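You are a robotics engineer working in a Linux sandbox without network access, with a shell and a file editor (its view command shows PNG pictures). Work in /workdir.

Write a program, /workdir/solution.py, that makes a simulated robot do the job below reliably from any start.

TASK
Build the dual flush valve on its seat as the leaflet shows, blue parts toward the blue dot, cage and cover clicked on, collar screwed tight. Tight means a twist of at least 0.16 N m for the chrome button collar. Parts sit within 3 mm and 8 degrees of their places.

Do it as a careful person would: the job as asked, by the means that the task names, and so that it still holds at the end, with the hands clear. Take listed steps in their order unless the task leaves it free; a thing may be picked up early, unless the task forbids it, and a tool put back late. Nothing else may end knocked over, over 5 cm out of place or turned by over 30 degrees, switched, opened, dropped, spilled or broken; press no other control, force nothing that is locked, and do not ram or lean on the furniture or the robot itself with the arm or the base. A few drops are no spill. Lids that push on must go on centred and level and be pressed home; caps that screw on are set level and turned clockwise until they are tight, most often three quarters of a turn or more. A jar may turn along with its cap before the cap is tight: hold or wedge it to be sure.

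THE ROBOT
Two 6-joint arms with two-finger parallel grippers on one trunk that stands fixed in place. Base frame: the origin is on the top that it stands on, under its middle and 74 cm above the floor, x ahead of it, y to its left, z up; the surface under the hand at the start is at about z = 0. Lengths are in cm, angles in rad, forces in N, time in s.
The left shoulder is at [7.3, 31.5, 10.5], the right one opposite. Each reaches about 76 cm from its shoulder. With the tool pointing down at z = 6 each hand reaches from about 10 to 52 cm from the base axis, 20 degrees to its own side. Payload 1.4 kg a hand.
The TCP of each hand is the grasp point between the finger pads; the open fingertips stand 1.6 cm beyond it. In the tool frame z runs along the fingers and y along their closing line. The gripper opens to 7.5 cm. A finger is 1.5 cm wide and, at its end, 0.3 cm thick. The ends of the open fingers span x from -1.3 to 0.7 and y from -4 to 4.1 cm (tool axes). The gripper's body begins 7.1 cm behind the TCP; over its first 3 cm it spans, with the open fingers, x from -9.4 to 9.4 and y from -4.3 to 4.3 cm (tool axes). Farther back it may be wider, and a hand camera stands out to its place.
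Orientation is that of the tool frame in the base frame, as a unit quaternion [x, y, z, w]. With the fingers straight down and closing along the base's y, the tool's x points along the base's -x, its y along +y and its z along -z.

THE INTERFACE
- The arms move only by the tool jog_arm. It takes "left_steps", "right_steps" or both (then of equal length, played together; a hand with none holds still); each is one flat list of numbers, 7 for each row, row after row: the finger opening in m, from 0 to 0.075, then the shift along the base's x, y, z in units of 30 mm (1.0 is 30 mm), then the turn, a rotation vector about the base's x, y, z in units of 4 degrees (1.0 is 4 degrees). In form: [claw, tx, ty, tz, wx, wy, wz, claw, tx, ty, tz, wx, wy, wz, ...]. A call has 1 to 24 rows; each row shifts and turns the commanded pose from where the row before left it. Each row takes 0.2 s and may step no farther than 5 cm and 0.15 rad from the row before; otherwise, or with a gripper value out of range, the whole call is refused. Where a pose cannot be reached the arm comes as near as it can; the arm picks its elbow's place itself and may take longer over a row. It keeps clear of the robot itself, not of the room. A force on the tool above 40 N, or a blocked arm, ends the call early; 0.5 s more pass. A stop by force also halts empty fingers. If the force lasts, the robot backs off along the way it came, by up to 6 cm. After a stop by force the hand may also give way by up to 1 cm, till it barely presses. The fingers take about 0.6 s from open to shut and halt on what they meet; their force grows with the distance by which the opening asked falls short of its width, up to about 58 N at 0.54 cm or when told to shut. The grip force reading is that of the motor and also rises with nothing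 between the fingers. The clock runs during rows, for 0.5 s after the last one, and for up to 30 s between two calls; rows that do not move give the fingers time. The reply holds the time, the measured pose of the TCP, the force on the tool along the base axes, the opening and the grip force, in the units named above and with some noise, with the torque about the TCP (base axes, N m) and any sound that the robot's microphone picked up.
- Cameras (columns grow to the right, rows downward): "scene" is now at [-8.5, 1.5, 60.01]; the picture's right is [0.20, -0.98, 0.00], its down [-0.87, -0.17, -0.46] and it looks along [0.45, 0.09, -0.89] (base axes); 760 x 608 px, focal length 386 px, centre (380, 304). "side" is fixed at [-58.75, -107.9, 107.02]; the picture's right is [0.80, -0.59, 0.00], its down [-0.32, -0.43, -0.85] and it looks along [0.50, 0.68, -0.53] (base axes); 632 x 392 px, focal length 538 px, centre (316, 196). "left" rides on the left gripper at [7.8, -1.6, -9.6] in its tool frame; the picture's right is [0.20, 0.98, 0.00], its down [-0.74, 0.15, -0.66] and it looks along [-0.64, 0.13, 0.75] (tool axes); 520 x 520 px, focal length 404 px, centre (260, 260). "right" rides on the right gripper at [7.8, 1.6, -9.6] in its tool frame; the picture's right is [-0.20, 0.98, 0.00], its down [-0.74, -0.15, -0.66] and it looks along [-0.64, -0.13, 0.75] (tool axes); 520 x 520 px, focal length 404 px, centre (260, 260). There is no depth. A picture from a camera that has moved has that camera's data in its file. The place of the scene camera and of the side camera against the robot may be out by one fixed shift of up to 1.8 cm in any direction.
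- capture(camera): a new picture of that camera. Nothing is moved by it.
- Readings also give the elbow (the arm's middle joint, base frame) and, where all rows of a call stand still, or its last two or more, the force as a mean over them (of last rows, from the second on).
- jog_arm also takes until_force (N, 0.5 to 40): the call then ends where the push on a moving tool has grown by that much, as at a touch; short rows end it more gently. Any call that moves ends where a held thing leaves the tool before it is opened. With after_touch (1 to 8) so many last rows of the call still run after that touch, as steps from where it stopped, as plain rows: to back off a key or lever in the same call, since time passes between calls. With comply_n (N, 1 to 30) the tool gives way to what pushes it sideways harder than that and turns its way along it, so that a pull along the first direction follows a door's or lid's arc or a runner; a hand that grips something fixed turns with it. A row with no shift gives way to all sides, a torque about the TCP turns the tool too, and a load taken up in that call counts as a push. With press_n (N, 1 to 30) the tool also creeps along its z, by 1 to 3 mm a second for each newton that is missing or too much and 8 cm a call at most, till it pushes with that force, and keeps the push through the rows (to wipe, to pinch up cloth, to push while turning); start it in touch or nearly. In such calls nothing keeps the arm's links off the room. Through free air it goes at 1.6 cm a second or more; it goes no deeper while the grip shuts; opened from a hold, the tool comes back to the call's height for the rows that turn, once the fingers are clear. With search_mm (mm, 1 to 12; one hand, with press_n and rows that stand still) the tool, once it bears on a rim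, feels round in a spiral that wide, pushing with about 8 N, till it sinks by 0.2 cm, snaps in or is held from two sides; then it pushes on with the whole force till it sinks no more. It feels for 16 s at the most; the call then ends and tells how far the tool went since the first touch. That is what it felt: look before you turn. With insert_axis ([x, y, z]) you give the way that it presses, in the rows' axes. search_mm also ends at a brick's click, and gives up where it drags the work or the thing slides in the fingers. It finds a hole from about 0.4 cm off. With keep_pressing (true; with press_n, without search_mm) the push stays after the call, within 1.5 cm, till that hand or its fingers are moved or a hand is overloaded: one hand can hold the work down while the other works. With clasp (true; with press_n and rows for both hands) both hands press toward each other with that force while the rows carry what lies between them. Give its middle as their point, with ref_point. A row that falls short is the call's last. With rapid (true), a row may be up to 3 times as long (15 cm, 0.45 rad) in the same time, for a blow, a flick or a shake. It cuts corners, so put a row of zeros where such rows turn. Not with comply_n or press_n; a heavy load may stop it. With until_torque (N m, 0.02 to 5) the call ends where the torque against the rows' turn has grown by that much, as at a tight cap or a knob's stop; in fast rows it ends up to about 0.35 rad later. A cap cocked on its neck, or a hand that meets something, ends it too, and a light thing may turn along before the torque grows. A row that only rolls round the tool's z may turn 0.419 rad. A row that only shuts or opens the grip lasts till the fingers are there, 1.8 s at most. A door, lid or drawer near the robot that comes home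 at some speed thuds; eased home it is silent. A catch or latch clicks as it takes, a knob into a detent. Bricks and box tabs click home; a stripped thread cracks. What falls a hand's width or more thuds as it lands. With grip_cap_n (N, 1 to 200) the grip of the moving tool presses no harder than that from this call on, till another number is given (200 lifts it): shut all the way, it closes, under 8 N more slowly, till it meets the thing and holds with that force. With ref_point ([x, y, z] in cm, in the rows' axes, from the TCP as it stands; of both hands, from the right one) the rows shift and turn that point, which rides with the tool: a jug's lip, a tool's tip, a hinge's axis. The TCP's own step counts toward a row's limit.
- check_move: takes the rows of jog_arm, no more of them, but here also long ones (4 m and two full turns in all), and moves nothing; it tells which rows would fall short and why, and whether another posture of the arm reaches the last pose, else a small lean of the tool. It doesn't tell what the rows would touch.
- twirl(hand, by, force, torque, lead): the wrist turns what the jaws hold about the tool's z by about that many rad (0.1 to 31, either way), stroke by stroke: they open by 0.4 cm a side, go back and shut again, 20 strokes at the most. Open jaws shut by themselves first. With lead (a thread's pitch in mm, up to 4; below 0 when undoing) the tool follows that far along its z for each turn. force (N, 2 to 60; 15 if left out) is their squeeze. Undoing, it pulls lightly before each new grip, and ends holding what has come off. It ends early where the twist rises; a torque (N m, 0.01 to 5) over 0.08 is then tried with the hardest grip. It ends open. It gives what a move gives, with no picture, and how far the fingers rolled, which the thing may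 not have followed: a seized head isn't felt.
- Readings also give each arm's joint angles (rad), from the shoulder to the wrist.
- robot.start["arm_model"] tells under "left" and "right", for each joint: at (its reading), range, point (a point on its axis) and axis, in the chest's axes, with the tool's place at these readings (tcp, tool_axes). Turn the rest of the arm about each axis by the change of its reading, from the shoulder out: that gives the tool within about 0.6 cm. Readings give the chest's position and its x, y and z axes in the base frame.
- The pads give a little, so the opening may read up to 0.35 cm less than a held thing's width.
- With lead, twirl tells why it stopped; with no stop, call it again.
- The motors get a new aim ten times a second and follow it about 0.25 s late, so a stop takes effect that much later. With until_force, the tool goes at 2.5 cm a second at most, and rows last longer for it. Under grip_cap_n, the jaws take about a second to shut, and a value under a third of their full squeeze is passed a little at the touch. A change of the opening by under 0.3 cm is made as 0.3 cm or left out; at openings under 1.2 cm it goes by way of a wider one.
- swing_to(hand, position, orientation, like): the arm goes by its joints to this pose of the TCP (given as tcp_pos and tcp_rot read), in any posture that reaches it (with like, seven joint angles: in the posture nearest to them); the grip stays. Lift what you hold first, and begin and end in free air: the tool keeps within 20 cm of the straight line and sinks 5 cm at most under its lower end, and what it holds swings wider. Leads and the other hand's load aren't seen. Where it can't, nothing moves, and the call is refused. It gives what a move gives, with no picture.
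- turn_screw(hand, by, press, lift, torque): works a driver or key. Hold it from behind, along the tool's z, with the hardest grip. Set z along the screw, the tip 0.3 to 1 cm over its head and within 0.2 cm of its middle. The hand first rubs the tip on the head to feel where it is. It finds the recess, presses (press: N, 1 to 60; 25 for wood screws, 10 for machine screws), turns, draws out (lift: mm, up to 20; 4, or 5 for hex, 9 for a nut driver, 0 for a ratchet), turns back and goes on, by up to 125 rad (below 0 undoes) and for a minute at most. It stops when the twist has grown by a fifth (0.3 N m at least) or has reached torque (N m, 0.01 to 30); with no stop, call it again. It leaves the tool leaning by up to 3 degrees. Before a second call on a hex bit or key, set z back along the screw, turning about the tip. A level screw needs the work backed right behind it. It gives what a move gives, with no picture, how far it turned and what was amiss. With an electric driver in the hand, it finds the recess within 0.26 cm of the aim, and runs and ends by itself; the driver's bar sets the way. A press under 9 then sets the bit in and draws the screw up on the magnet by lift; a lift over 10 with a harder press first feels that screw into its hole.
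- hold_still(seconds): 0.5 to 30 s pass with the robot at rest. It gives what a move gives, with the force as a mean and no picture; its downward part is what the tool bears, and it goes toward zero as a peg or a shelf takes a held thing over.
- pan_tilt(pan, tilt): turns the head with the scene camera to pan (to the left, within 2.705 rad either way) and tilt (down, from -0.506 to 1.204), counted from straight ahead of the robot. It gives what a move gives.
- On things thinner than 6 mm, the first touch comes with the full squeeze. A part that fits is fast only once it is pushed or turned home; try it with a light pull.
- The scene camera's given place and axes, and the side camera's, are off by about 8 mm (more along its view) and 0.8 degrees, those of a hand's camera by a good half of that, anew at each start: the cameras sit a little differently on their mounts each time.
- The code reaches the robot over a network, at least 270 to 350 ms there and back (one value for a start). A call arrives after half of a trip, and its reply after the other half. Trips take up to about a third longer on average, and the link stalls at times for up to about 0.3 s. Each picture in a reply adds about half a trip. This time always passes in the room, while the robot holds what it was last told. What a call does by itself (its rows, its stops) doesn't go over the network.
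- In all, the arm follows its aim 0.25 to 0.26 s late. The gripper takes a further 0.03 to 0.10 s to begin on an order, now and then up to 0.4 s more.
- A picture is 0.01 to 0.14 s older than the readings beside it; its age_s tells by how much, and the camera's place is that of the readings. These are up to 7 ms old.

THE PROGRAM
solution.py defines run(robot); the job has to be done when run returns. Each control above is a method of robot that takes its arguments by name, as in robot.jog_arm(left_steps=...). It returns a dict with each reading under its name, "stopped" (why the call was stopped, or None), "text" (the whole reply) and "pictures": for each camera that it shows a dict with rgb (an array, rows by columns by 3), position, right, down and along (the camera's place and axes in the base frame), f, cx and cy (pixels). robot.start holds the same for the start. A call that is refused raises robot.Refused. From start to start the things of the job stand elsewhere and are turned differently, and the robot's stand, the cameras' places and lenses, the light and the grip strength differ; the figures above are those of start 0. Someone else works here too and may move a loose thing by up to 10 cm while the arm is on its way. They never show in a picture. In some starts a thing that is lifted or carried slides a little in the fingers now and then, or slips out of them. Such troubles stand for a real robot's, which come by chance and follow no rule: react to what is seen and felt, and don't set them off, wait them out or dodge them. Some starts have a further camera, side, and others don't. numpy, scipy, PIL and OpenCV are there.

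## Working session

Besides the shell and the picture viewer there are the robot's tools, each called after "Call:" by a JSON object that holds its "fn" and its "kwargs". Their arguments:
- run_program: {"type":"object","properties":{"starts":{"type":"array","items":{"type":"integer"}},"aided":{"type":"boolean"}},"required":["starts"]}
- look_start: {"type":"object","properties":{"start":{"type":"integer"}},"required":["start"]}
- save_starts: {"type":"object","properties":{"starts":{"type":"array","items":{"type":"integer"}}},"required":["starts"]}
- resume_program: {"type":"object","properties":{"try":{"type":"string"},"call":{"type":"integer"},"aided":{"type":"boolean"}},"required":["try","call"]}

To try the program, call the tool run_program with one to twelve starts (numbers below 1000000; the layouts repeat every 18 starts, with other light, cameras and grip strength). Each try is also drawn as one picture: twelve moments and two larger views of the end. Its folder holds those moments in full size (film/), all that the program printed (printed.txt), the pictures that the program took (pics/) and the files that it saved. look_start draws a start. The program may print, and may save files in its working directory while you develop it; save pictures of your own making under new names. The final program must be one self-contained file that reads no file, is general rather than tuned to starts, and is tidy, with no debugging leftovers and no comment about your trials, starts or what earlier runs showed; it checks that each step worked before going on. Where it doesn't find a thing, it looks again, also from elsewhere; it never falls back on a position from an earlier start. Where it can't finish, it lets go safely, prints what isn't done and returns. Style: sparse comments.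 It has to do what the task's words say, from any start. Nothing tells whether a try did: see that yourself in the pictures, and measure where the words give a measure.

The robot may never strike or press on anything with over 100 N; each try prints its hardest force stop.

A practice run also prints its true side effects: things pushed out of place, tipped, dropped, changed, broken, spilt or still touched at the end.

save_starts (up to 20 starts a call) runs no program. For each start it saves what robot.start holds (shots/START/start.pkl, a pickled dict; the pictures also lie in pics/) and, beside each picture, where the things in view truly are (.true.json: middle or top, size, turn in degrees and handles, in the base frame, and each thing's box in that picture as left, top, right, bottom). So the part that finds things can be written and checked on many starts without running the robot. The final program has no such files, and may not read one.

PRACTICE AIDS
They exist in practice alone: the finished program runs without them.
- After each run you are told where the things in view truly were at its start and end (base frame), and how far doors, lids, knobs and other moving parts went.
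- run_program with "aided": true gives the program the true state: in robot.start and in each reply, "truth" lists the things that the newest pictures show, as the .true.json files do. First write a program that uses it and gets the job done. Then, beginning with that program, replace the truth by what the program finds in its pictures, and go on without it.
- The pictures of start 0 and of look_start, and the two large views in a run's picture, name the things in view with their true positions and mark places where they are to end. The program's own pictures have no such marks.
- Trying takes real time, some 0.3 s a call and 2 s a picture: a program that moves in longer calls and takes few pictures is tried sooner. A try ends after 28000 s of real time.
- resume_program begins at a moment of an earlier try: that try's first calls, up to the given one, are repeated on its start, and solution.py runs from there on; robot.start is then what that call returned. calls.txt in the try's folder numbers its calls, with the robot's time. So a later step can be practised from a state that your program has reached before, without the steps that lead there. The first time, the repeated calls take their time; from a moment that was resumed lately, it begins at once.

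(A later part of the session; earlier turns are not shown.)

```bash
cd /workdir && wc -l src/*.py && cat dev/build.py && cat dev/t22.py && ls runs | tail -5
```

```text
   113 src/a_geom.py
   158 src/b_shape.py
   179 src/c_parts.py
   237 src/d_fit.py
   109 src/e_kin.py
   182 src/f_find.py
   193 src/g_arm.py
   135 src/h_world.py
   252 src/i_look.py
   177 src/j_plan.py
   247 src/k_job.py
  1982 total
"""build.py [final] [RESUME=run,call] [STOP=part] [EXTRA=file]"""
import glob,sys,re
src=''.join(open(f).read().rstrip('\n')+'\n\n\n' for f in sorted(glob.glob('/workdir/src/*.py'))).rstrip('\n')+'\n'
a=dict(x.split('=') for x in sys.argv[1:] if '=' in x)
if 'final' in sys.argv:
    src=''.join(l for l in src.splitlines(True) if not l.strip().startswith('note('))
else:
    d=open('/workdir/dev/debug.py').read()
    if 'RESUME' in a: r,c=a['RESUME'].split(','); d=d.replace('RESUME = None',f'RESUME = ("{r}", {c})')
    if 'STOP' in a: d=d.replace('STOP = None',f'STOP = "{a["STOP"]}"')
    if 'FORGET' in a: d=d.replace('FORGET = None',f'FORGET = "{a["FORGET"]}"')
    src+=d
    if 'EXTRA' in a: src+='\n'+open(a['EXTRA']).read()
open('/workdir/solution.py','w').write(src); compile(src,'s','exec'); print(len(src.splitlines()),'lines')
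exec(open('/workdir/dev/lib.py').read())
import re,collections
P=pickle.load(open('/workdir/runs/037_start0/probe.pkl','rb'))
print(collections.Counter(re.sub(r'[\d.]+','#',t)[:150] for q,t in P).most_common(8))
class A: side=-1; width=7.5
bad=np.array(['row 10' in t and "body" in t or "10 (row" in t for q,t in P]); anyb=np.array(['body' in t for q,t in P])
print(bad.sum(),anyb.sum())
print([t for q,t in P if 'body' in t][:3])
033_start0
034_start0
035_start0
036_start0
037_start0
```

```bash
cd /workdir && cat src/a_geom.py src/b_shape.py src/c_parts.py
```

```text
"""Builds the dual flush valve with two arms, guided by 3D models fitted to the pictures. Lengths in cm."""
from copy import copy
from functools import lru_cache

import cv2
import numpy as np
from scipy.optimize import least_squares
from scipy.spatial import ConvexHull

cv2.setNumThreads(1)
PI = np.pi
DEG = PI / 180
UP = np.array([0.0, 0.0, 1.0])


# ---------------------------------------------------------------- geometry

def rot(w):
    return cv2.Rodrigues(np.asarray(w, float))[0]


def rotvec(R):
    v = np.array([R[2, 1] - R[1, 2], R[0, 2] - R[2, 0], R[1, 0] - R[0, 1]]) / 2
    s, c = norm(v), (R[0, 0] + R[1, 1] + R[2, 2] - 1) / 2
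    if s > 1e-6:
        return v * (np.arctan2(s, c) / s)
    return v if c > 0 else cv2.Rodrigues(np.ascontiguousarray(R))[0].ravel()


def axis_turn(i, angle):
    R = np.zeros(np.shape(angle) + (3, 3))
    j, k = (i + 1) % 3, (i + 2) % 3
    R[..., i, i] = 1
    R[..., j, j] = R[..., k, k] = np.cos(angle)
    R[..., k, j] = np.sin(angle)
    R[..., j, k] = -R[..., k, j]
    return R


def rx(angle):
    return axis_turn(0, angle)


def ry(angle):
    return axis_turn(1, angle)


def rz(angle):
    return axis_turn(2, angle)


def pose(R=np.eye(3), p=(0, 0, 0)):
    T = np.zeros(np.broadcast_shapes(np.shape(R)[:-2], np.shape(p)[:-1]) + (4, 4))
    T[..., :3, :3], T[..., :3, 3], T[..., 3, 3] = R, p, 1
    return T


def shift(x=0.0, y=0.0, z=0.0):
    return pose(p=np.stack(np.broadcast_arrays(x, y, z), -1))


def inv(T):
    R = np.swapaxes(T[..., :3, :3], -1, -2)
    return pose(R, -(R @ T[..., :3, 3:])[..., 0])


def move(T, P):
    """Points P (3 or n x 3) carried by the pose or poses T."""
    P = np.asarray(P, float)
    return P @ np.swapaxes(T[..., :3, :3], -1, -2) + (T[..., None, :3, 3] if P.ndim > 1 else T[..., :3, 3])


def nudge(T, d):
    """T shifted by d[:3] and turned about its own origin by d[3:], in base axes."""
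    return pose(rot(d[3:]) @ T[:3, :3], T[:3, 3] + d[:3])


def gap(A, B):
    """The nudge that takes A to B."""
    return np.concatenate([B[:3, 3] - A[:3, 3], rotvec(B[:3, :3] @ A[:3, :3].T)])


def norm(v):
    return float(np.sqrt(np.dot(v, v)))


def unit(v):
    v = np.asarray(v, float)
    return v / (np.linalg.norm(v, axis=-1, keepdims=True) + 1e-12)


def wrap(a, period=2 * PI):
    return (a + period / 2) % period - period / 2


def yaw_of(T):
    return np.arctan2(T[..., 1, 0], T[..., 0, 0])


def lean_of(T):
    return np.arccos(np.clip(T[..., 2, 2], -1, 1))


def turn_onto(a, b):
    v = np.cross(a, b)
    return rot(unit(v) * np.arctan2(norm(v), np.dot(a, b)))


def quat_matrix(q):
    q = unit(q) * (1 if q[3] >= 0 else -1)
    return rot(unit(q[:3]) * 2 * np.arctan2(norm(q[:3]), q[3]))


# ---------------------------------------------------------------- solid models

TABLE, WOOD, WHITE, GREY, BLACK, RED, GREEN, BLUE, CHROME, STEEL, FINGER = range(11)
# log(R/G), log(G/B) and log brightness of each material in a picture balanced on the table
TINT = np.array([[0.35, 0.28, 0.0], [0.29, 0.45, 0.3], [0.1, 0.1, 0.68], [0.09, 0.09, 0.25], [0.12, 0.1, -0.7],
                 [1.02, 0.28, -0.3], [-0.46, 0.9, -0.05], [-0.38, -0.5, -0.15], [0.2, 0.18, 0.0], [0.12, 0.1, 0.1],
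                 [0.13, 0.12, -0.6]])


class Shape:
    """A solid made of turned profiles and convex blocks; it can be hit by rays and lists its edges."""

    def __init__(self):
        self.cones, self.flats, self.blocks, self.rings, self.lines = [], [], [], [], []

    def turned(self, material, profile, at=(0.0, 0.0)):
        """profile: (radius, height) corners, with the solid on the left going along it."""
        for (r0, z0), (r1, z1) in zip(profile, profile[1:]):
            (self.flats if z0 == z1 else self.cones).append([*at, r0, z0, r1, z1, material])
        self.rings += [[*at, r, z] for r, z in dict.fromkeys(profile) if r > 0]
        return self

    def disc(self, material, at, r, z):
        return self.turned(material, [(r, z + 0.004), (0, z + 0.004)], at)

    def block(self, material, bottom, top):
        """A convex block between two matching polygons."""
        bottom, top = np.array(bottom, float), np.array(top, float)
        planes = ConvexHull(np.vstack([bottom, top])).equations
        self.blocks.append((planes[np.unique(planes.round(5) + 0.0, axis=0, return_index=True)[1]], material))
        for ends in ((bottom, np.roll(bottom, 1, 0)), (top, np.roll(top, 1, 0)), (bottom, top)):
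            self.lines += list(zip(*ends))
        return self

    def prism(self, material, outline, z0, z1):
        return self.block(material, [(*p, z0) for p in outline], [(*p, z1) for p in outline])

    def box(self, material, x0, x1, y0, y1, z0, z1):
        return self.prism(material, [(x0, y0), (x1, y0), (x1, y1), (x0, y1)], z0, z1)

    def done(self, step=0.3):
        self.step = step
        self.cones, self.flats = (np.array(a, float).reshape(-1, 7) for a in (self.cones, self.flats))
        points, tangents = [], []
        for x, y, r, z in self.rings:
            n = int(np.clip(2 * PI * round(r, 1) / step, 12, 72))
            a = (np.arange(n) + 0.5) * 2 * PI / n
            points.append(np.c_[x + r * np.cos(a), y + r * np.sin(a), np.full(n, z)])
            tangents.append(np.c_[-np.sin(a), np.cos(a), np.zeros(n)] * 2 * PI * r / n)
        for a, b in self.lines:
            n = max(1, int(round(norm(b - a), 1) / step + 0.37))
            points.append(a + np.outer((np.arange(n) + 0.5) / n, b - a))
            tangents.append(np.tile((b - a) / n, (n, 1)))
        self.points, self.tangents = np.vstack(points), np.vstack(tangents)
        low, high = self.points.min(0), self.points.max(0)
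        self.middle = (low + high) / 2
        self.radius = np.linalg.norm(self.points - self.middle, axis=1).max() + 0.2
        counts = [max(1, int(round(abs(c[5] - c[3]), 1) / step + 0.37)) for c in self.cones]
        self.wall = np.repeat(np.arange(len(counts)), counts).astype(int)
        self.wall_at = np.concatenate([(np.arange(n) + 0.5) / n for n in counts] + [[]])
        self.wall_step = 1 / np.repeat(counts, counts).astype(float)
        if self.blocks:
            most = max(len(p) for p, _ in self.blocks)
            self.planes = np.array([p[np.arange(most) % len(p)] for p, _ in self.blocks])
            self.block_material = np.array([m for _, m in self.blocks])
        return self

    def edges(self, eye):
        """Points on the creases and on the outlines seen from eye, with their spacing along the edge."""
        x, y, r0, z0, r1, z1, _ = self.cones[self.wall].T
        ex, ey = eye[0] - x, eye[1] - y
        c = (r0 + (r1 - r0) / (z1 - z0) * (eye[2] - z0)) / (np.hypot(ex, ey) + 1e-9)
        r, z = r0 + (r1 - r0) * self.wall_at, z0 + (z1 - z0) * self.wall_at
        points, tangents = [self.points], [self.tangents]
        for side in (-1, 1):
            a = np.arctan2(ey, ex) + side * np.arccos(np.clip(c, -1, 1))
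            points.append(np.c_[x + r * np.cos(a), y + r * np.sin(a), z])
            along = np.c_[(r1 - r0) * np.cos(a), (r1 - r0) * np.sin(a), z1 - z0]
            tangents.append(along * (self.wall_step * (np.abs(c) < 1))[:, None])
        return np.vstack(points), np.vstack(tangents)

    def distance(self, P):
        """About how far points P lie outside the solid, taking its bores as filled."""
        d = np.full(len(P), np.inf)
        for x, y, r0, z0, r1, z1, _ in self.cones[self.cones[:, 5] > self.cones[:, 3]]:
            out, over = np.hypot(P[:, 0] - x, P[:, 1] - y) - max(r0, r1), np.abs(P[:, 2] - (z0 + z1) / 2) - (z1 - z0) / 2
            d = np.minimum(d, np.where((out > 0) & (over > 0), np.hypot(out, over), np.maximum(out, over)))
        for planes, _ in self.blocks:
            d = np.minimum(d, (P @ planes[:, :3].T + planes[:, 3]).max(1))
        return d

    def hit(self, eye, rays):
        """Distance, material and normal where each unit ray first meets the solid."""
        rows = np.arange(len(rays))
        dist, material, normal = np.full(len(rays), np.inf), np.zeros(len(rays), int), np.zeros((len(rays), 3))
        dx, dy, dz = rays.T[:, :, None]

        def keep(t, materials, normal_at):
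            k = t.argmin(1)
            m = t[rows, k] < dist
            dist[m], material[m] = t[rows, k][m], materials[k[m]]
            normal[m] = normal_at(m, k[m], eye + rays[m] * dist[m, None])

        with np.errstate(all="ignore"):
            if len(self.cones):
                x, y, r0, z0, r1, z1, m = self.cones.T
                slope, ox, oy = (r1 - r0) / (z1 - z0), eye[0] - x, eye[1] - y
                rho = r0 + slope * (eye[2] - z0)
                a = dx * dx + dy * dy - (slope * dz) ** 2
                b = ox * dx + oy * dy - slope * rho * dz
                t = (-b - np.sign(z1 - z0) * np.sqrt(b * b - a * (ox * ox + oy * oy - rho * rho))) / a
                s = (eye[2] - z0 + t * dz) / (z1 - z0)
                keep(np.where((s >= 0) & (s <= 1) & (t > 0), t, np.inf), m,
                     lambda _, k, p: unit(np.c_[unit(p[:, :2] - self.cones[k, :2]), -slope[k]])
                     * np.sign(z1 - z0)[k, None])
            if len(self.flats):
                x, y, r0, z, r1, _, m = self.flats.T
                t = (z - eye[2]) / dz
                rr = (eye[0] - x + t * dx) ** 2 + (eye[1] - y + t * dy) ** 2
                keep(np.where(((rr - r0 * r0) * (rr - r1 * r1) <= 0) & (t > 0), t, np.inf), m,
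                     lambda _, k, p: np.outer(np.sign(r0 - r1)[k], UP))
            if self.blocks:
                facing = (rays @ self.planes[..., :3].reshape(-1, 3).T).reshape(len(rays), *self.planes.shape[:2])
                t = -(self.planes[..., :3] @ eye + self.planes[..., 3]) / facing
                entry = np.where(facing < 0, t, -np.inf)
                near, far = entry.max(2), np.where(facing >= 0, t, np.inf).min(2)
                keep(np.where((near < far) & (near > 0), near, np.inf), self.block_material,
                     lambda m, k, p: self.planes[k, entry[rows[m], k].argmax(1), :3])
        return dist, material, normal


class Body:
    """A shape at a pose in the base frame."""

    def __init__(self, shape, T):
        self.shape, self.T = shape, T

    def middle(self):
        return move(self.T, self.shape.middle)


def cast(bodies, eye, rays):
    """Distance, material, normal and body index where rays first meet the bodies or else the table."""
    dist, material = np.full(len(rays), 1e3), np.full(len(rays), TABLE)
    normal, owner = np.tile(UP, (len(rays), 1)), np.full(len(rays), -1)
    for i, body in enumerate(bodies):
        to = body.middle() - eye
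        ahead = rays @ to
        k = np.flatnonzero((to @ to - ahead ** 2 < body.shape.radius ** 2) & (ahead > -body.shape.radius))
        for part in np.array_split(k, len(k) // 4000 + 1) if len(k) else ():
            R = body.T[:3, :3]
            t, m, n = body.shape.hit((eye - body.T[:3, 3]) @ R, rays[part] @ R)
            closer = t < dist[part]
            j = part[closer]
            dist[j], material[j], normal[j], owner[j] = t[closer], m[closer], n[closer] @ R.T, i
    return dist, material, normal, owner


def ring(material, inner, outer, height, bevel=0.0, mouth=0.0):
    """A ring with bevelled outer corners and a bevelled bore."""
    profile = [(inner + mouth, 0), (outer - bevel, 0), (outer, bevel), (outer, height - bevel), (outer - bevel, height),
               (inner + mouth, height), (inner, height - mouth), (inner, mouth), (inner + mouth, 0)]
    return Shape().turned(material, [p for p, before in zip(profile, [None] + profile) if p != before])


def seat_shape():
    s = Shape().box(WOOD, -8.2, 8.2, -5.2, 5.2, 0, 1.2).turned(WHITE, [(3.9, 1.2), (3.9, 2.4), (0, 2.4)])
    s.turned(WHITE, [(2.95, 2.4), (2.95, 2.65), (2.8, 2.8), (2.6, 2.8), (2.45, 2.65), (2.45, 2.4)])
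    s.disc(BLACK, (0, 0), 1.17, 2.4)
    for a in (-1, 1):
        s.box(WHITE, 3 * a, 6.2 * a, -1.28, 1.28, 1.2, 2.398).disc(BLUE if a > 0 else GREEN, (7.2 * a, 0), 0.68, 1.2)
        for b in (-1, 1):
            s.box(WHITE, 4.4 * a, 6 * a, 0.85 * b, 1.28 * b, 2.4, 2.95).disc(STEEL, (7.5 * a, 4.5 * b), 0.33, 1.2)
    return s.done(0.4)


def stand_shape():
    s = Shape().box(WOOD, -4.2, 4.2, -1.8, 1.8, 0, 0.6)
    for a in (-1, 1):
        s.turned(WOOD, [(0.7, 0.6), (0.7, 2), (0.4, 2), (0.4, 0.6)], (2.1 * a, 0))
        for b in (-1, 1):
            s.disc(STEEL, (3.5 * a, 1.1 * b), 0.33, 0.6)
    return s.done(0.25)


def nest_shape():
    s = Shape().box(WOOD, -2.5, 2.5, -2.5, 2.5, 0, 0.6)
    return s.turned(WOOD, [(1.7, 0.6), (1.7, 1.3), (1.1, 1.3), (1.1, 0.6)]).done()


def leaflet_shape():
    foot = [(-9.65, -21, 0), (9.65, -21, 0), (9.65, 21, 0), (-9.65, 21, 0)]
    return Shape().block(WHITE, foot, [(5.5, -21, 26.4), (5.8, -21, 26.4), (5.8, 21, 26.4), (5.5, 21, 26.4)]).done(1)


def tube_shape():
    return Shape().turned(GREY, [(0.78, 0), (1, 0), (1, 0.7), (2.1, 0.7), (2.1, 1), (2, 1.1), (1.09, 1.1), (1.09, 7.7),
                                 (0.99, 7.8), (0.78, 7.8), (0.78, 0)]).done()


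def cage_shape():
    s = ring(WHITE, 3.02, 3.5, 0.9).turned(WHITE, [(2.58, 3.4), (2.8, 3.4), (2.8, 8.8), (2.58, 8.8), (2.58, 3.4)])
    for a in (-1, 1):
        s.box(WHITE, 3.3 * a, 6 * a, -0.78, 0.78, 0.002, 0.898)
        s.turned(BLUE if a > 0 else GREEN, [(0.7, 0.9), (0.7, 2.96), (0.3, 2.96), (0.3, 10.3), (0.2, 10.4), (0, 10.4)],
                 (5 * a, 0))
    for k in range(4):
        ends = [[(r0, -0.5, z), (r1, -0.5, z), (r1, 0.5, z), (r0, 0.5, z)] for r0, r1, z in ((3.05, 3.47, 0.8), (2.48, 2.9, 3.7))]
        s.block(WHITE, *(np.array(ends) @ rz(PI / 4 + k * PI / 2).T))
    return s.done(0.35)


def cover_shape():
    s = Shape().turned(GREY, [(0, 0), (2.8, 0), (2.8, 0.8), (2.7, 0.9), (2.4, 0.9), (2.4, 2.15), (2.25, 2.3), (2.08, 2.3),
                              (2.08, 0.8), (0, 0.8)])
    for a in (-1, 1):
        s.turned(GREY, [(0.64, 0.8), (0.64, 2.4), (0.45, 2.4), (0.33, 2.28), (0.33, 0.8)], (a, 0))
        s.box(GREY, 2.6 * a, 4.55 * a, -0.6, 0.6, 0.002, 0.818)
        s.turned(GREY, [(0.32, 0), (0.8, 0), (0.8, 0.82), (0.32, 0.82), (0.32, 0)], (5 * a, 0))
    return s.done(0.25)


def collar_shape():
    return Shape().turned(CHROME, [(2.5, 0), (2.85, 0), (2.85, 1.5), (2.8, 1.5), (2.8, 3.25), (2.65, 3.4), (2.25, 3.4),
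                                   (2.13, 3.28), (2.13, 1.4), (2.5, 1.4), (2.5, 0)]).done()


def rod_shape(colour):
    return Shape().turned(colour, [(0, 0), (0.22, 0), (0.29, 0.08), (0.29, 3.72), (0.22, 3.8), (0, 3.8)]).done(0.2)


def button_shape(colour):
    a = np.linspace(-1, 1, 13) * np.arccos(0.08 / 2.045)
    s = Shape().prism(WHITE, 2.045 * np.c_[np.cos(a), np.sin(a)], 0, 2.2).disc(colour, (1.03, 0), 0.58, 2.2)
    return s.turned(GREY, [(0, -0.004), (0.4, -0.004)], (1, 0)).done(0.25)


@lru_cache(maxsize=None)
def jaws_shape(width):
    """Both fingers, in tool axes."""
    levels = [(1.6, -0.3, 0.28), (1.2, -0.8, 0.38), (-1.02, -2.96, 0.76), (-3.33, -4.95, 1.71), (-5.12, -8.15, 2.45)]
    s = Shape()
    for side in (-1, 1):
        sections = [[(x, side * (y + width / 2), z) for x, y in ((0.72, lean), (far, lean), (far, back), (0.72, back))]
                    for z, far, back in levels for lean in [0.053 * (1.6 - z) - 0.04]]
        for a, b in zip(sections, sections[1:]):
            s.block(FINGER, a, b)
    return s.done(0.25)


class Thing(Body):
    """Something on the table; T is where it is believed to be, give or take doubt, or None.

    turns: how many turns about its axis look alike (0: all). lies: how else than upright it may rest.
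    """

    def __init__(self, name, shape, colour, turns, lies=()):
        super().__init__(shape, None)
        self.name, self.colour, self.turns, self.doubt = name, colour, turns, 0.0
        self.rests = []
        for R in (np.eye(3), *lies):
            middle = R @ shape.middle
            self.rests.append(pose(R, (-middle[0], -middle[1], -(shape.points @ R[2]).min())))
        self.odds, self.not_at = [1.0] + [0.7] * len(lies), []

    def alike(self):
        """The turns about its axis that leave it looking the same."""
        return pose(rz(np.arange(self.turns or 24) * 2 * PI / (self.turns or 24)))

    def spun_like(self, T, like):
        """T turned about the thing's axis, as far as that leaves it looking the same, to be nearest to like."""
        M = T[:3, :3].T @ like[:3, :3]
        angle = np.arctan2(M[1, 0] - M[0, 1], M[0, 0] + M[1, 1])
        return T @ pose(rz(angle - (wrap(angle, 2 * PI / self.turns) if self.turns else 0)))

    def at_rest(self, T):
        """The pose in which it comes to rest if it is let go at T."""
        poses = T @ self.alike()
        _, i, k = min((norm(P[2, :3] - R[2, :3]), i, k) for i, P in enumerate(poses) for k, R in enumerate(self.rests))
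        M = poses[i, :3, :3] @ self.rests[k][:3, :3].T
        yaw = np.arctan2(M[1, 0] - M[0, 1], M[0, 0] + M[1, 1])
        return pose(rz(yaw), move(T, self.shape.middle) * [1, 1, 0]) @ self.rests[k]


class Part(Thing):
    """A part of the valve.

    It belongs at goal in the frame of base. It is clear of the valve from clear above there, and its close fit begins
    at entry. The jaws take it where it is this far across (None: all of it), at one of the heights holds and with the
    force squeeze; it clicks under push.
    """

    def __init__(self, name, shape, colour, turns, lies, base, goal, entry, across, holds, squeeze, clear=0.0, push=0.0):
        super().__init__(name, shape, colour, turns, lies)
        self.base, self.goal, self.entry, self.clear, self.push = base, goal, entry, max(entry, clear), push
        self.across, self.holds, self.squeeze = across, holds, squeeze
        self.fitted, self.failed, self.last_seen = False, [], None

    def widths(self, G):
        """How wide the part is between the jaws, for tool poses G in its frame."""
        if self.across:
            return np.full(G.shape[:-2], self.across)
        return np.where(np.abs(G[..., 0, 1]) > 0.7, *np.ptp(self.shape.points[:, :2], axis=0))

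    def lose(self, near, fell=False):
        """Forgets where the part is; after a fall it may lie any way up."""
        self.T, self.last_seen, self.fitted = None, near, False
        if fell:
            self.odds, self.not_at = [1.0] * len(self.rests), []

    def home(self):
        return self.base.T @ self.goal

    def misses_by(self, T, goal):
        """About how far sideways the part's rim at T is from where it is at goal, after sinking."""
        d = gap(T, goal)
        return norm(np.r_[d[:2], 2.5 * d[3:5], 0.7 * self.shape.radius * d[5] * (self.turns > 0)])


def valve_parts(seat):
    """The parts in the leaflet's order; the seat's x axis points to the blue dot."""
    side, over = [rx(PI / 2)], [rx(PI)]
    washer = Part("washer", ring(RED, 1.1, 2.4, 1.0, 0.1, 0.1).done(), RED, 0, [], seat, shift(z=2.4), 0.55, 4.8, [0.85], 8)
    tube = Part("lift tube", tube_shape(), GREY, 0, [rx(98.5 * DEG)], washer, shift(z=0.3), 0.7, 2.18, [6.6, 4.0], 20)
    cage = Part("cage", cage_shape(), WHITE, 1, [rx(-95 * DEG), rx(95 * DEG)], seat, shift(z=2.4), 0.55, 5.6, [7.8, 6.8, 5.4],
                45, clear=8.1, push=26)
    cage.odds = [0.95, 1.0, 0.9]
    floats = [Part(f"{name} float", ring(colour, 0.34, r, h, 0.2, 0.15).done(0.25), colour, 0, side, cage, shift(x, 0, 2.96),
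                   7.44, 2 * r, [h - 0.9, h / 2], 15) for name, colour, r, h, x in (("blue", BLUE, 1.8, 4.2, 5), ("green", GREEN, 1.5, 2.6, -5))]
    cover = Part("cover", cover_shape(), GREY, 2, over, cage, shift(z=8.8), 1.6, 4.8, [1.7], 45, push=26)
    colours = (("blue", BLUE, 0), ("green", GREEN, PI))
    rods = [Part(f"{name} push rod", rod_shape(colour), colour, 0, side, cover, pose(rz(yaw)) @ shift(1, 0, 0.87), 1.55, 0.58,
                 [3.1, 1.9], 15) for name, colour, yaw in colours]
    collar = Part("collar", collar_shape(), CHROME, 0, side + over, cover, shift(z=0.9), 1.4, 5.6, [2.4], 25, clear=3.8)
    buttons = [Part(f"{name} button", button_shape(colour), WHITE, 1, over + [ry(PI / 2), ry(-PI / 2)], cover,
                    pose(rz(yaw), (0, 0, 3.4)), 1.25, None, [1.85], 15) for name, colour, yaw in colours]
    return [washer, tube, cage, *floats, cover, *rods, collar, *buttons]
```

```bash
cd /workdir && cat src/e_kin.py src/g_arm.py src/h_world.py
```

```text
# ---------------------------------------------------------------- kinematics

SIDE = {"left": -1, "right": 1}
LOW = np.array([-2.58, -1.536, 0.5, -1.536, 0.035, -2.06])
HIGH = np.array([3.02, 2.06, 3.054, 1.536, 3.107, 2.06])
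DOWN = np.diag([-1.0, 1.0, -1.0])
UPPER_ARM, FOREARM, WRIST, HAND = 26.4, np.array([24.5, 0, 6.0]), 7.4, np.array([4.4, 0, 16.63])


def chain(side, q):
    """The tool pose, and a point on each joint's axis with its direction, for joint angles q (... x 6)."""
    q = np.moveaxis(np.asarray(q, float), -1, 0)
    A = rz(side * q[0])
    foot = np.array([6, -30 * side, 10.5]) + 0 * A[..., 0]
    shoulder = foot + 2 * A[..., 0]
    elbow = shoulder + UPPER_ARM * (A @ ry(q[1]))[..., 2]
    wrist = elbow + A @ ry(q[1] + q[2] - PI / 2) @ FOREARM
    B = A @ ry(q[1] + q[2] + q[3] - PI)
    knuckle = wrist - WRIST * B[..., 2]
    C = B @ rx(-side * (q[4] - PI / 2))
    R = C @ rz(-side * q[5]) @ DOWN
    points = np.stack([foot, shoulder, elbow, wrist, knuckle, knuckle], -2)
    axes = np.stack([side * A[..., 2], A[..., 1], A[..., 1], A[..., 1], -side * B[..., 0], -side * C[..., 2]], -2)
    return pose(R, knuckle + R @ HAND), points, axes


def forward(side, q):
    return chain(side, q)[0]


def jacobian(side, q, point):
    _, points, axes = chain(side, q)
    return np.c_[np.cross(axes, point - points), axes].T


def inverse(side, T):
    """Joint angles for tool poses T; they lie outside the joints' ranges where T is out of reach."""
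    R = T[..., :3, :3]
    w = T[..., :3, 3] - R @ HAND - [6, -30 * side, 10.5]
    heading = np.arctan2(w[..., 1], w[..., 0])
    M = rz(-heading) @ R @ DOWN
    pitch = np.arctan2(M[..., 0, 2], M[..., 2, 2])
    r, z = np.hypot(w[..., 0], w[..., 1]) - 2 + WRIST * np.sin(pitch), w[..., 2] + WRIST * np.cos(pitch)
    fore = norm(FOREARM)
    c = (r * r + z * z - UPPER_ARM ** 2 - fore ** 2) / (2 * UPPER_ARM * fore)
    bend = np.arccos(np.clip(c, -1, 1))
    q2 = np.arctan2(r, z) - np.arctan2(fore * np.sin(bend), UPPER_ARM + fore * np.cos(bend))
    q3 = bend + np.arctan2(FOREARM[2], FOREARM[0])
    q5 = PI / 2 + side * np.arcsin(np.clip(M[..., 1, 2], -1, 1))
    q6 = -side * np.arctan2(M[..., 1, 0], M[..., 1, 1])
    return np.stack([side * heading, q2, q3, pitch + PI - q2 - q3, q5, q6], -1)


def margin(q):
    """How far the joints are from their ends, and the wrist from standing over the arm's foot."""
    fore = q[..., 1] + q[..., 2] - PI / 2
    out = 2 + UPPER_ARM * np.sin(q[..., 1]) + FOREARM[0] * np.cos(fore) + FOREARM[2] * np.sin(fore) + WRIST * np.cos(fore + q[..., 3])
    return np.minimum(np.minimum(q - LOW, HIGH - q).min(-1), (out - 4) / 20)


def tool_pose(point, heading, tilt):
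    """The tool at point with level jaws, its fingers leaning by tilt from straight down toward heading."""
    return pose(rz(heading) @ ry(-np.asarray(tilt)) @ DOWN, point)


def beads(a, b, radius, n):
    """Balls (x, y, z, radius) in a row from a to b."""
    at = np.linspace(0, 1, n)[:, None]
    centres = np.asarray(a, float)[..., None, :] * (1 - at) + np.asarray(b, float)[..., None, :] * at
    return np.concatenate([centres, np.full(centres.shape[:-1] + (1,), radius)], -1)


def carry_balls(T, balls):
    centres = move(T, balls[:, :3])
    return np.concatenate([centres, np.broadcast_to(balls[:, 3:], centres.shape[:-1] + (1,))], -1)


def arm_balls(side, q):
    """Balls that fill the arm from the shoulder to the gripper's motor."""
    T, points, axes = chain(side, q)
    _, shoulder, elbow, wrist, knuckle, _ = np.moveaxis(points, -2, 0)
    across = axes[..., 1, :]
    along = unit(wrist - elbow)
    crook = elbow + 5.5 * np.cross(along, across) + 1.5 * along
    outward = -side * axes[..., 4, :]
    return np.concatenate([beads(shoulder, elbow, np.linspace([4.5], [6.0], 7), 7), beads(crook, wrist, 4.3, 7),
                           beads(wrist + 4 * outward, knuckle + 6 * outward, 3.8, 2),
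                           beads(knuckle, knuckle + 6 * T[..., :3, 2], 3.5, 3)], -2)


def palm_balls(side, width):
    """Balls that fill the gripper's body and camera, in tool axes."""
    rails = [beads((x, -3.2, -8.3), (x, 3.2, -8.3), 1.6, 4) for x in (-8.3, -5.7, -3.1, -0.5)]
    sleds = [beads((-9.2, s * (width / 2 + 1.3), -6.3), (-0.4, s * (width / 2 + 1.3), -6.3), 1.4, 5) for s in (-1, 1)]
    stalk = [beads((0.5, 0.5 * side, -11), (5, 1.2 * side, -10.5), 1.0, 3), [(8.4, 1.7 * side, -10.3, 2.2)]]
    return np.vstack(rails + sleds + stalk + [[(-8.8, 0, -11.5, 2.6)]])


def finger_balls(width):
    """Balls that fill both fingers, in tool axes."""
    rows = []
    for z, far, back in ((1.57, -0.45, 0.3), (1.05, -1.05, 0.41), (0.4, -1.55, 0.52), (-0.3, -2.25, 0.64), (-1.1, -3.0, 0.8),
                         (-2.1, -3.9, 1.2), (-3.3, -4.95, 1.7), (-4.6, -7.6, 2.25)):
        r = back / 2
        n = int((0.72 - far - back) / (0.35 + r)) + 2
        rows += [beads((0.72 - r, s * (width / 2 + r), z), (far + r, s * (width / 2 + r), z), r, n) for s in (-1, 1)]
    return np.vstack(rows)


# ---------------------------------------------------------------- moving an arm

# The joints' friction, as half their dead band in rad, and their stiffness in N m / rad.
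PLAY = np.array([6.5, 11, 10, 9, 8, 6]) / 1e3
STIFFNESS = np.array([80, 90, 85, 9, 10, 10])
GEARING = np.array([1, 1, 1.009, 1, 1, 1])


class Trouble(Exception):
    """A step did not go as planned; it may be tried again after a new look."""


class Listener:
    """The robot, with a count of the catches that it has heard snap shut and not pop open again."""

    def __init__(self, robot):
        self.robot, self.start, self.clicks = robot, robot.start, 0

    def __getattr__(self, name):
        def call(**arguments):
            try:
                reply = getattr(self.robot, name)(**arguments)
            except self.robot.Refused as refusal:
                raise Trouble(f"the robot refused {name} ({refusal})") from None
            heard = "".join(reply["text"].split("heard:")[1:])
            self.clicks += heard.count("snap") - heard.count("pop")
            return reply
        return call


def windup(side, q, force):
    """How far the soft joints must be commanded past q for the tool to push down with force."""
    T, points, axes = chain(side, q)
    lever = T[..., None, :3, 3] - points
    return -force * np.cross(axes, lever)[..., 2] / 100 / STIFFNESS


class Arm:
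    """One arm. Its poses and joint angles are the true ones, as far as the calibration tells them."""

    def __init__(self, robot, name):
        self.robot, self.name, self.side = robot, name, SIDE[name]
        self.zero_error, self.footing = 1.7 * (1 - GEARING), np.eye(4)
        self.read(robot.start)
        self.aim, self.target, self.opening = self.reading, self.q, min(self.width, 7.5)
        self.given_mount = inv(self.reading) @ View(robot.start["pictures"][name]).T
        self.mount = self.given_mount
        self.held = self.grip = None
        self.span, self.squeeze = 0.0, 200

    def read(self, reply):
        self.reading = pose(quat_matrix(reply[self.name + "_tcp_rot"]), reply[self.name + "_tcp_pos"])
        self.width = reply[self.name + "_gripper_width"]
        self.force = np.array(reply.get(self.name + "_mean force", reply[self.name + "_wrist_force"]))
        self.torque = np.array(reply[self.name + "_wrist_torque"])

    def true_pose(self, motors):
        return self.footing @ forward(self.side, motors * GEARING + self.zero_error)

    def motors(self, q):
        return (inverse(self.side, inv(self.footing) @ forward(self.side, q)) - self.zero_error) / GEARING

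    @property
    def q(self):
        return inverse(self.side, self.T)

    @property
    def T(self):
        return self.true_pose(inverse(self.side, self.reading))

    @property
    def aimed(self):
        return forward(self.side, self.target)

    def fingers(self):
        return Body(jaws_shape(round(self.width, 1)), self.T)

    def picture(self):
        view = View(self.robot.capture(camera=self.name)["pictures"][self.name], self.T @ self.mount)
        view.arm, view.joints = self, inverse(self.side, self.reading)
        view.screens = [(self.fingers().shape, inv(self.mount))]
        view.size[1] *= 0.82
        return view

    def jog(self, steps, **modes):
        rows = [np.r_[self.opening / 100, d[:3] / 3, d[3:] / (4 * DEG)] for d in steps]
        reply = self.robot.jog_arm(**{self.name + "_steps": np.concatenate(rows).tolist()}, grip_cap_n=self.squeeze, **modes)
        self.read(reply)
        stopped = reply["stopped"] or ("out of reach" if "out of reach" in reply["text"] else "")
        if self.held and self.opening == 0 and ("left the tool" in stopped or self.width < max(self.span - 0.7, 0.25)):
            self.held.lose((self.T @ self.grip @ shift(*self.held.shape.middle))[:3, 3], fell=True)
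            stopped, self.held = f"the {self.held.name} slipped out", None
        if stopped and not ("search_mm" in modes and self.held):
            self.aim, self.target = self.reading, self.q
            raise Trouble(f"the {self.name} arm stopped short ({stopped})")

    def play(self, poses):
        """Commands the poses, one to a row."""
        steps, at = [], self.aim
        for T in poses:
            d = gap(at, T)
            n = int(max(norm(d[:3]) / 4.8, norm(d[3:]) / 0.145)) + 1
            steps, at = steps + [d / n] * n, T
        for k in range(0, len(steps), 24):
            self.jog(steps[k:k + 24])
        self.aim = at

    def follow(self, path, free=False, force=0.0):
        """Runs through joint angles, each joint led by its friction; in free air the lag that is left is learnt."""
        path = np.asarray(path)
        lead = PLAY * np.clip(np.diff(np.vstack([self.target, path]), axis=0) / 3e-4, -1, 1)
        commands = self.motors(path) + lead + windup(self.side, path, force)
        self.play(forward(self.side, np.vstack([commands, commands[-1]])))
        self.target = path[-1]
        if free:
            miss, travel = self.q - path[-1], path[-1] - path[max(len(path) - 5, 0)]
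            share = 1.0 if np.abs(miss).max() > 0.03 else 0.45 * (travel * lead[-1] > 0.009 * PLAY)
            self.aim = forward(self.side, commands[-1] + share * miss)

    def swing(self, corners):
        """Moves through free air, straight in joint angles from corner to corner."""
        path = []
        for a, b in zip([self.target] + list(corners), corners):
            T = forward(self.side, np.linspace(a, b, 9))
            moves = np.array([gap(A, B) for A, B in zip(T, T[1:])])
            length, turn = np.linalg.norm(moves.reshape(-1, 2, 3), axis=2).sum(0)
            t = np.linspace(0, 1, int(max(length / 3, turn / 0.1, np.abs(b - a).max() / 0.1)) + 3)[1:, None]
            path += list(a + (b - a) * (t - 0.6 * np.sin(2 * PI * t) / (2 * PI)))
        self.follow(path, free=True)

    def slide(self, T, pace=1.0, free=False):
        """Moves the tool straight to T, by pace at each row."""
        d = gap(self.aimed, T)
        n = int(max(norm(d[:3]), 20 * norm(d[3:])) / pace) + 1
        path = inverse(self.side, np.array([nudge(self.aimed, d * t) for t in np.linspace(0, 1, n + 1)[1:]]))
        if margin(path).min() < min(0.04, margin(self.target)):
            raise Trouble(f"the {self.name} arm cannot reach that far")
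        self.follow(path, free)

    def reach(self, T):
        """Runs the open fingers in to T along their own direction, once more if they end too deep or too shallow."""
        self.slide(T @ shift(z=-2.5), 1.5, free=True)
        for _ in range(3):
            self.slide(T @ shift(z=-1.0), 0.6, free=True)
            self.slide(T, 0.35, free=True)
            miss = gap(T, self.T)[:3] @ T[:3, :3]
            note("reach", arm=self, miss=gap(T, self.T))
            if norm(miss / (0.3, 0.4, 0.15)) < 1:
                break
        if norm(miss) > 0.6:
            self.slide(self.aimed @ shift(z=-3), free=True)
            raise Trouble(f"the {self.name} hand was held up on its way in")

    def settle(self, T, within):
        """Brings the held part to T precisely, every joint arriving the way that it will turn when the tool goes down."""
        tool = T @ inv(self.grip)
        q = inverse(self.side, tool)
        if margin(q) < 0.04:
            raise Trouble(f"the {self.name} arm cannot reach that far")
        down = inverse(self.side, shift(z=-0.6) @ tool) - q
        run_up = np.where(down < -1e-6, -1, 1) * np.clip(np.abs(down), 0.012, 0.03)
        for attempt in range(12):
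            self.follow([q - run_up, q - run_up, q - run_up / 2, q - run_up / 6, q], free=True)
            note("settle", arm=self, q=((self.q - q) * 1e3).round(1), run_up=(run_up * 1e3).round(), miss=gap(T, self.T @ self.grip))
            if self.held.misses_by(self.T @ self.grip, T) < within * (0.85 + 0.04 * attempt):
                break

    def sink(self, depth, down=-UP, force=3, **modes):
        """Lets the tool creep down by depth, or till it bears on something with force; gives how far it went."""
        start, gone = self.reading, 0.0
        while gone < depth - 0.2:
            rows = int(np.clip((depth - gone) / 0.31 + 0.9, 2, 24))
            self.jog(np.zeros((rows, 6)), press_n=force, insert_axis=list(down), **modes)
            before, gone = gone, gap(start, self.reading)[:3] @ down
            note("sink", arm=self, rows=rows, gone=round(float(gone), 2), miss=gap(start, self.reading))
            if modes or gone - before < 0.2 * (rows - 1.3):
                break
        self.target = self.q
        wound = forward(self.side, self.target + windup(self.side, self.target, np.clip(self.force[2] - 1.3, 0, 8)))
        self.aim = pose(p=gap(start, self.reading)[:3] + UP * gap(self.aimed, wound)[2]) @ self.aim
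        return gone

    def press(self, force):
        """Pushes straight down about this hard where the tool stands; 0 ends the push."""
        start = inverse(self.side, self.aim)
        wound = windup(self.side, self.target, force)
        end = self.motors(self.target) + wound + PLAY * np.clip(wound / PLAY, -1, 1)
        path = np.linspace(start, end, int(np.abs(end - start).max() / 0.02) + 2)[1:]
        self.play(forward(self.side, np.vstack([path, end, end])))

    def jaws(self, opening, squeeze=200):
        self.opening, self.squeeze = float(np.clip(opening, 0, 7.5)), squeeze
        self.play([self.aim] * 2)
# ---------------------------------------------------------------- keeping clear

POST = np.vstack([beads((0, 0, -1), (0, 0, 3), 5.5, 2), beads((0, 0, 7), (-14, 0, 45), 3.0, 10),
                  beads((-14, 0, 50), (-9, 0, 59), 7.0, 2)])
POSTURES = np.array([(0.0, 1.2, 1.4), (-0.25, 1.5, 1.2), (-0.9, 2.1, 1.0)])


def base_balls(side):
    return np.vstack([beads((6, -30 * side, 1), (6, -30 * side, 9), 4.6, 3),
                      beads((6, -37 * side, -3), (6, -23 * side, -3), 4.6, 6)])


def ball_gaps(balls, others):
    """The least distance from each set of balls (... x n x 4) to the others."""
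    a, b = balls[..., :3], others[:, :3]
    d = np.sqrt(np.maximum((a * a).sum(-1)[..., None] + (b * b).sum(-1) - 2 * a @ b.T, 0))
    return (d - balls[..., 3:] - others[:, 3]).min((-1, -2))


def robot_balls(arm, q, width=None):
    """Balls that fill the arm, the gripper's body and, more roughly, the fingers."""
    width = arm.width if width is None else width
    fingers = [beads((x, s * (width / 2 + 0.5), z), (-1, s * (width / 2 + 0.8), -4), 1.1, 4)
               for s in (-1, 1) for x, z in ((0, 0.8), (-5, -4))]
    hand = carry_balls(forward(arm.side, q), np.vstack([palm_balls(arm.side, width)] + fingers))
    return np.concatenate([arm_balls(arm.side, q), hand], -2)


class World:
    """The arms and the things on the table, and the room between them."""

    def __init__(self, robot, things):
        self.robot, self.things = Listener(robot), things
        self.arms = [Arm(self.robot, name) for name in SIDE]

    def other(self, arm):
        return self.arms[arm is self.arms[0]]

    def standing(self, *but):
        held = [arm.held for arm in self.arms]
        return [t for t in self.things if t.T is not None and t not in but and t not in held]

    def gaps(self, balls, but=()):
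        """The least distance from each set of balls to the table and to the things on it."""
        flat = balls.reshape(-1, 4)
        d = flat[:, 2] - flat[:, 3]
        for thing in self.standing(*but):
            reach = thing.shape.radius + thing.doubt + 2.5 + flat[:, 3]
            k = np.flatnonzero(((flat[:, :3] - thing.middle()) ** 2).sum(1) < reach ** 2)
            if len(k):
                local = move(inv(thing.T), flat[k, :3])
                d[k] = np.minimum(d[k], thing.shape.distance(local) - flat[k, 3] - thing.doubt)
        return d.reshape(balls.shape[:-1]).min(-1)

    def room(self, arm, q, width, but=(), other=False):
        """How much room the arm has at joint angles q (n x 6); its bulky parts count as larger than they are."""
        bulk = robot_balls(arm, q, width)
        fine = np.concatenate([bulk[:, 2:-16] + [0, 0, 0, 0.4], carry_balls(forward(arm.side, q), finger_balls(width))], 1)
        room = self.gaps(fine, but)
        room = np.minimum(room, ball_gaps(bulk, np.vstack([POST, base_balls(-arm.side)])) - 1.5)
        room = np.minimum(room, ball_gaps(bulk[:, 14:], base_balls(arm.side)) - 1.5)
        upper = bulk[:, None, :7, :3] - bulk[:, 19:, None, :3]
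        room = np.minimum(room, (np.linalg.norm(upper, axis=-1) - bulk[:, 19:, None, 3]).min((1, 2)) - 5.5)
        if other:
            other = self.other(arm)
            room = np.minimum(room, ball_gaps(bulk, robot_balls(other, other.q)) - 3.0)
        return room

    def route(self, arm, goal, detours=150, high=9.0):
        """Corners of a way in joint angles to goal that keeps clear, and high between its ends, or None."""
        start, load = arm.target, None
        width = arm.width if arm.held else arm.opening
        if arm.held:
            points = arm.held.shape.points
            points = move(arm.grip, points[::len(points) // 50 + 1])
            load = np.c_[points, np.full(len(points), 0.2)]

        def survey(q):
            T = forward(arm.side, q)
            room = np.minimum(self.room(arm, q, width, other=True), 30 * margin(q))
            if load is not None:
                balls = carry_balls(T, load)
                room = np.minimum(room, np.minimum(self.gaps(balls), ball_gaps(balls, POST)))
            return T[:, :3, 3], room

        ends, end_room = survey(np.array([start, goal]))
        known = {}

        def clear(a, b):
            key = a.tobytes() + b.tobytes()
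            if key not in known:
                at, room = survey(np.linspace(a, b, int(np.abs(b - a).max() / 0.05) + 3))
                away = at[:, None] - ends
                need = np.minimum((end_room - 0.15 + 0.2 * np.linalg.norm(away, axis=2)).min(1), 1.5)
                floor = (ends[:, 2] - 1 + 0.4 * np.maximum(np.linalg.norm(away[..., :2], axis=2) - 4, 0)).min(1)
                known[key] = (room >= need).all() and (at[:, 2] >= np.minimum(floor, high + 1.6)).all()
            return known[key]

        def lifted(q):
            return [q] + [q + share * np.r_[0, posture - q[1:4], 0, 0] for posture in POSTURES for share in (0.3, 0.6, 1)]

        def length(way):
            return sum(np.abs(b - a).max() + 0.3 * norm(b - a) + 0.3 for a, b in zip(way, way[1:]))

        ways = [[start] + [q for q in (a, b) if q is not start and q is not goal] + [goal]
                for a in lifted(start) for b in lifted(goal)]
        random = np.random.default_rng(0)
        for _ in range(detours):
            middle = start + random.random() * (goal - start) + random.normal(0, 0.35, 6) - [0, 0.3, 0.1, 0.1, 0, 0]
            if margin(middle) > 0.1:
                ways += [[start, middle, goal], [start, lifted(start)[1], middle, lifted(goal)[1], goal]]
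        for way in sorted(ways, key=length):
            if all(clear(a, b) for a, b in zip(way, way[1:])):
                return way[1:]
        return self.route(arm, goal, detours, 0.0) if high and detours else None

    def go(self, arm, goal):
        """Takes the arm to the joint angles goal, after getting the other one out of its way if need be."""
        way = None
        if self.room(arm, goal[None], arm.opening, other=True)[0] > min(1.5, self.room(arm, goal[None], arm.opening)[0]) - 1e-6:
            way = self.route(arm, goal, 0)
        if way is None:
            self.park(self.other(arm))
            way = self.route(arm, goal)
        if way is None:
            raise Trouble(f"no clear way for the {arm.name} arm")
        arm.swing(way)

    def park(self, arm, heading=100):
        goal = np.r_[-heading * DEG, POSTURES[0], PI / 2, 0]
        if np.abs(goal - arm.target).max() > 0.05:
            way = self.route(arm, goal)
            if way is None:
                raise Trouble(f"no clear way to park the {arm.name} arm")
            arm.swing(way)
```

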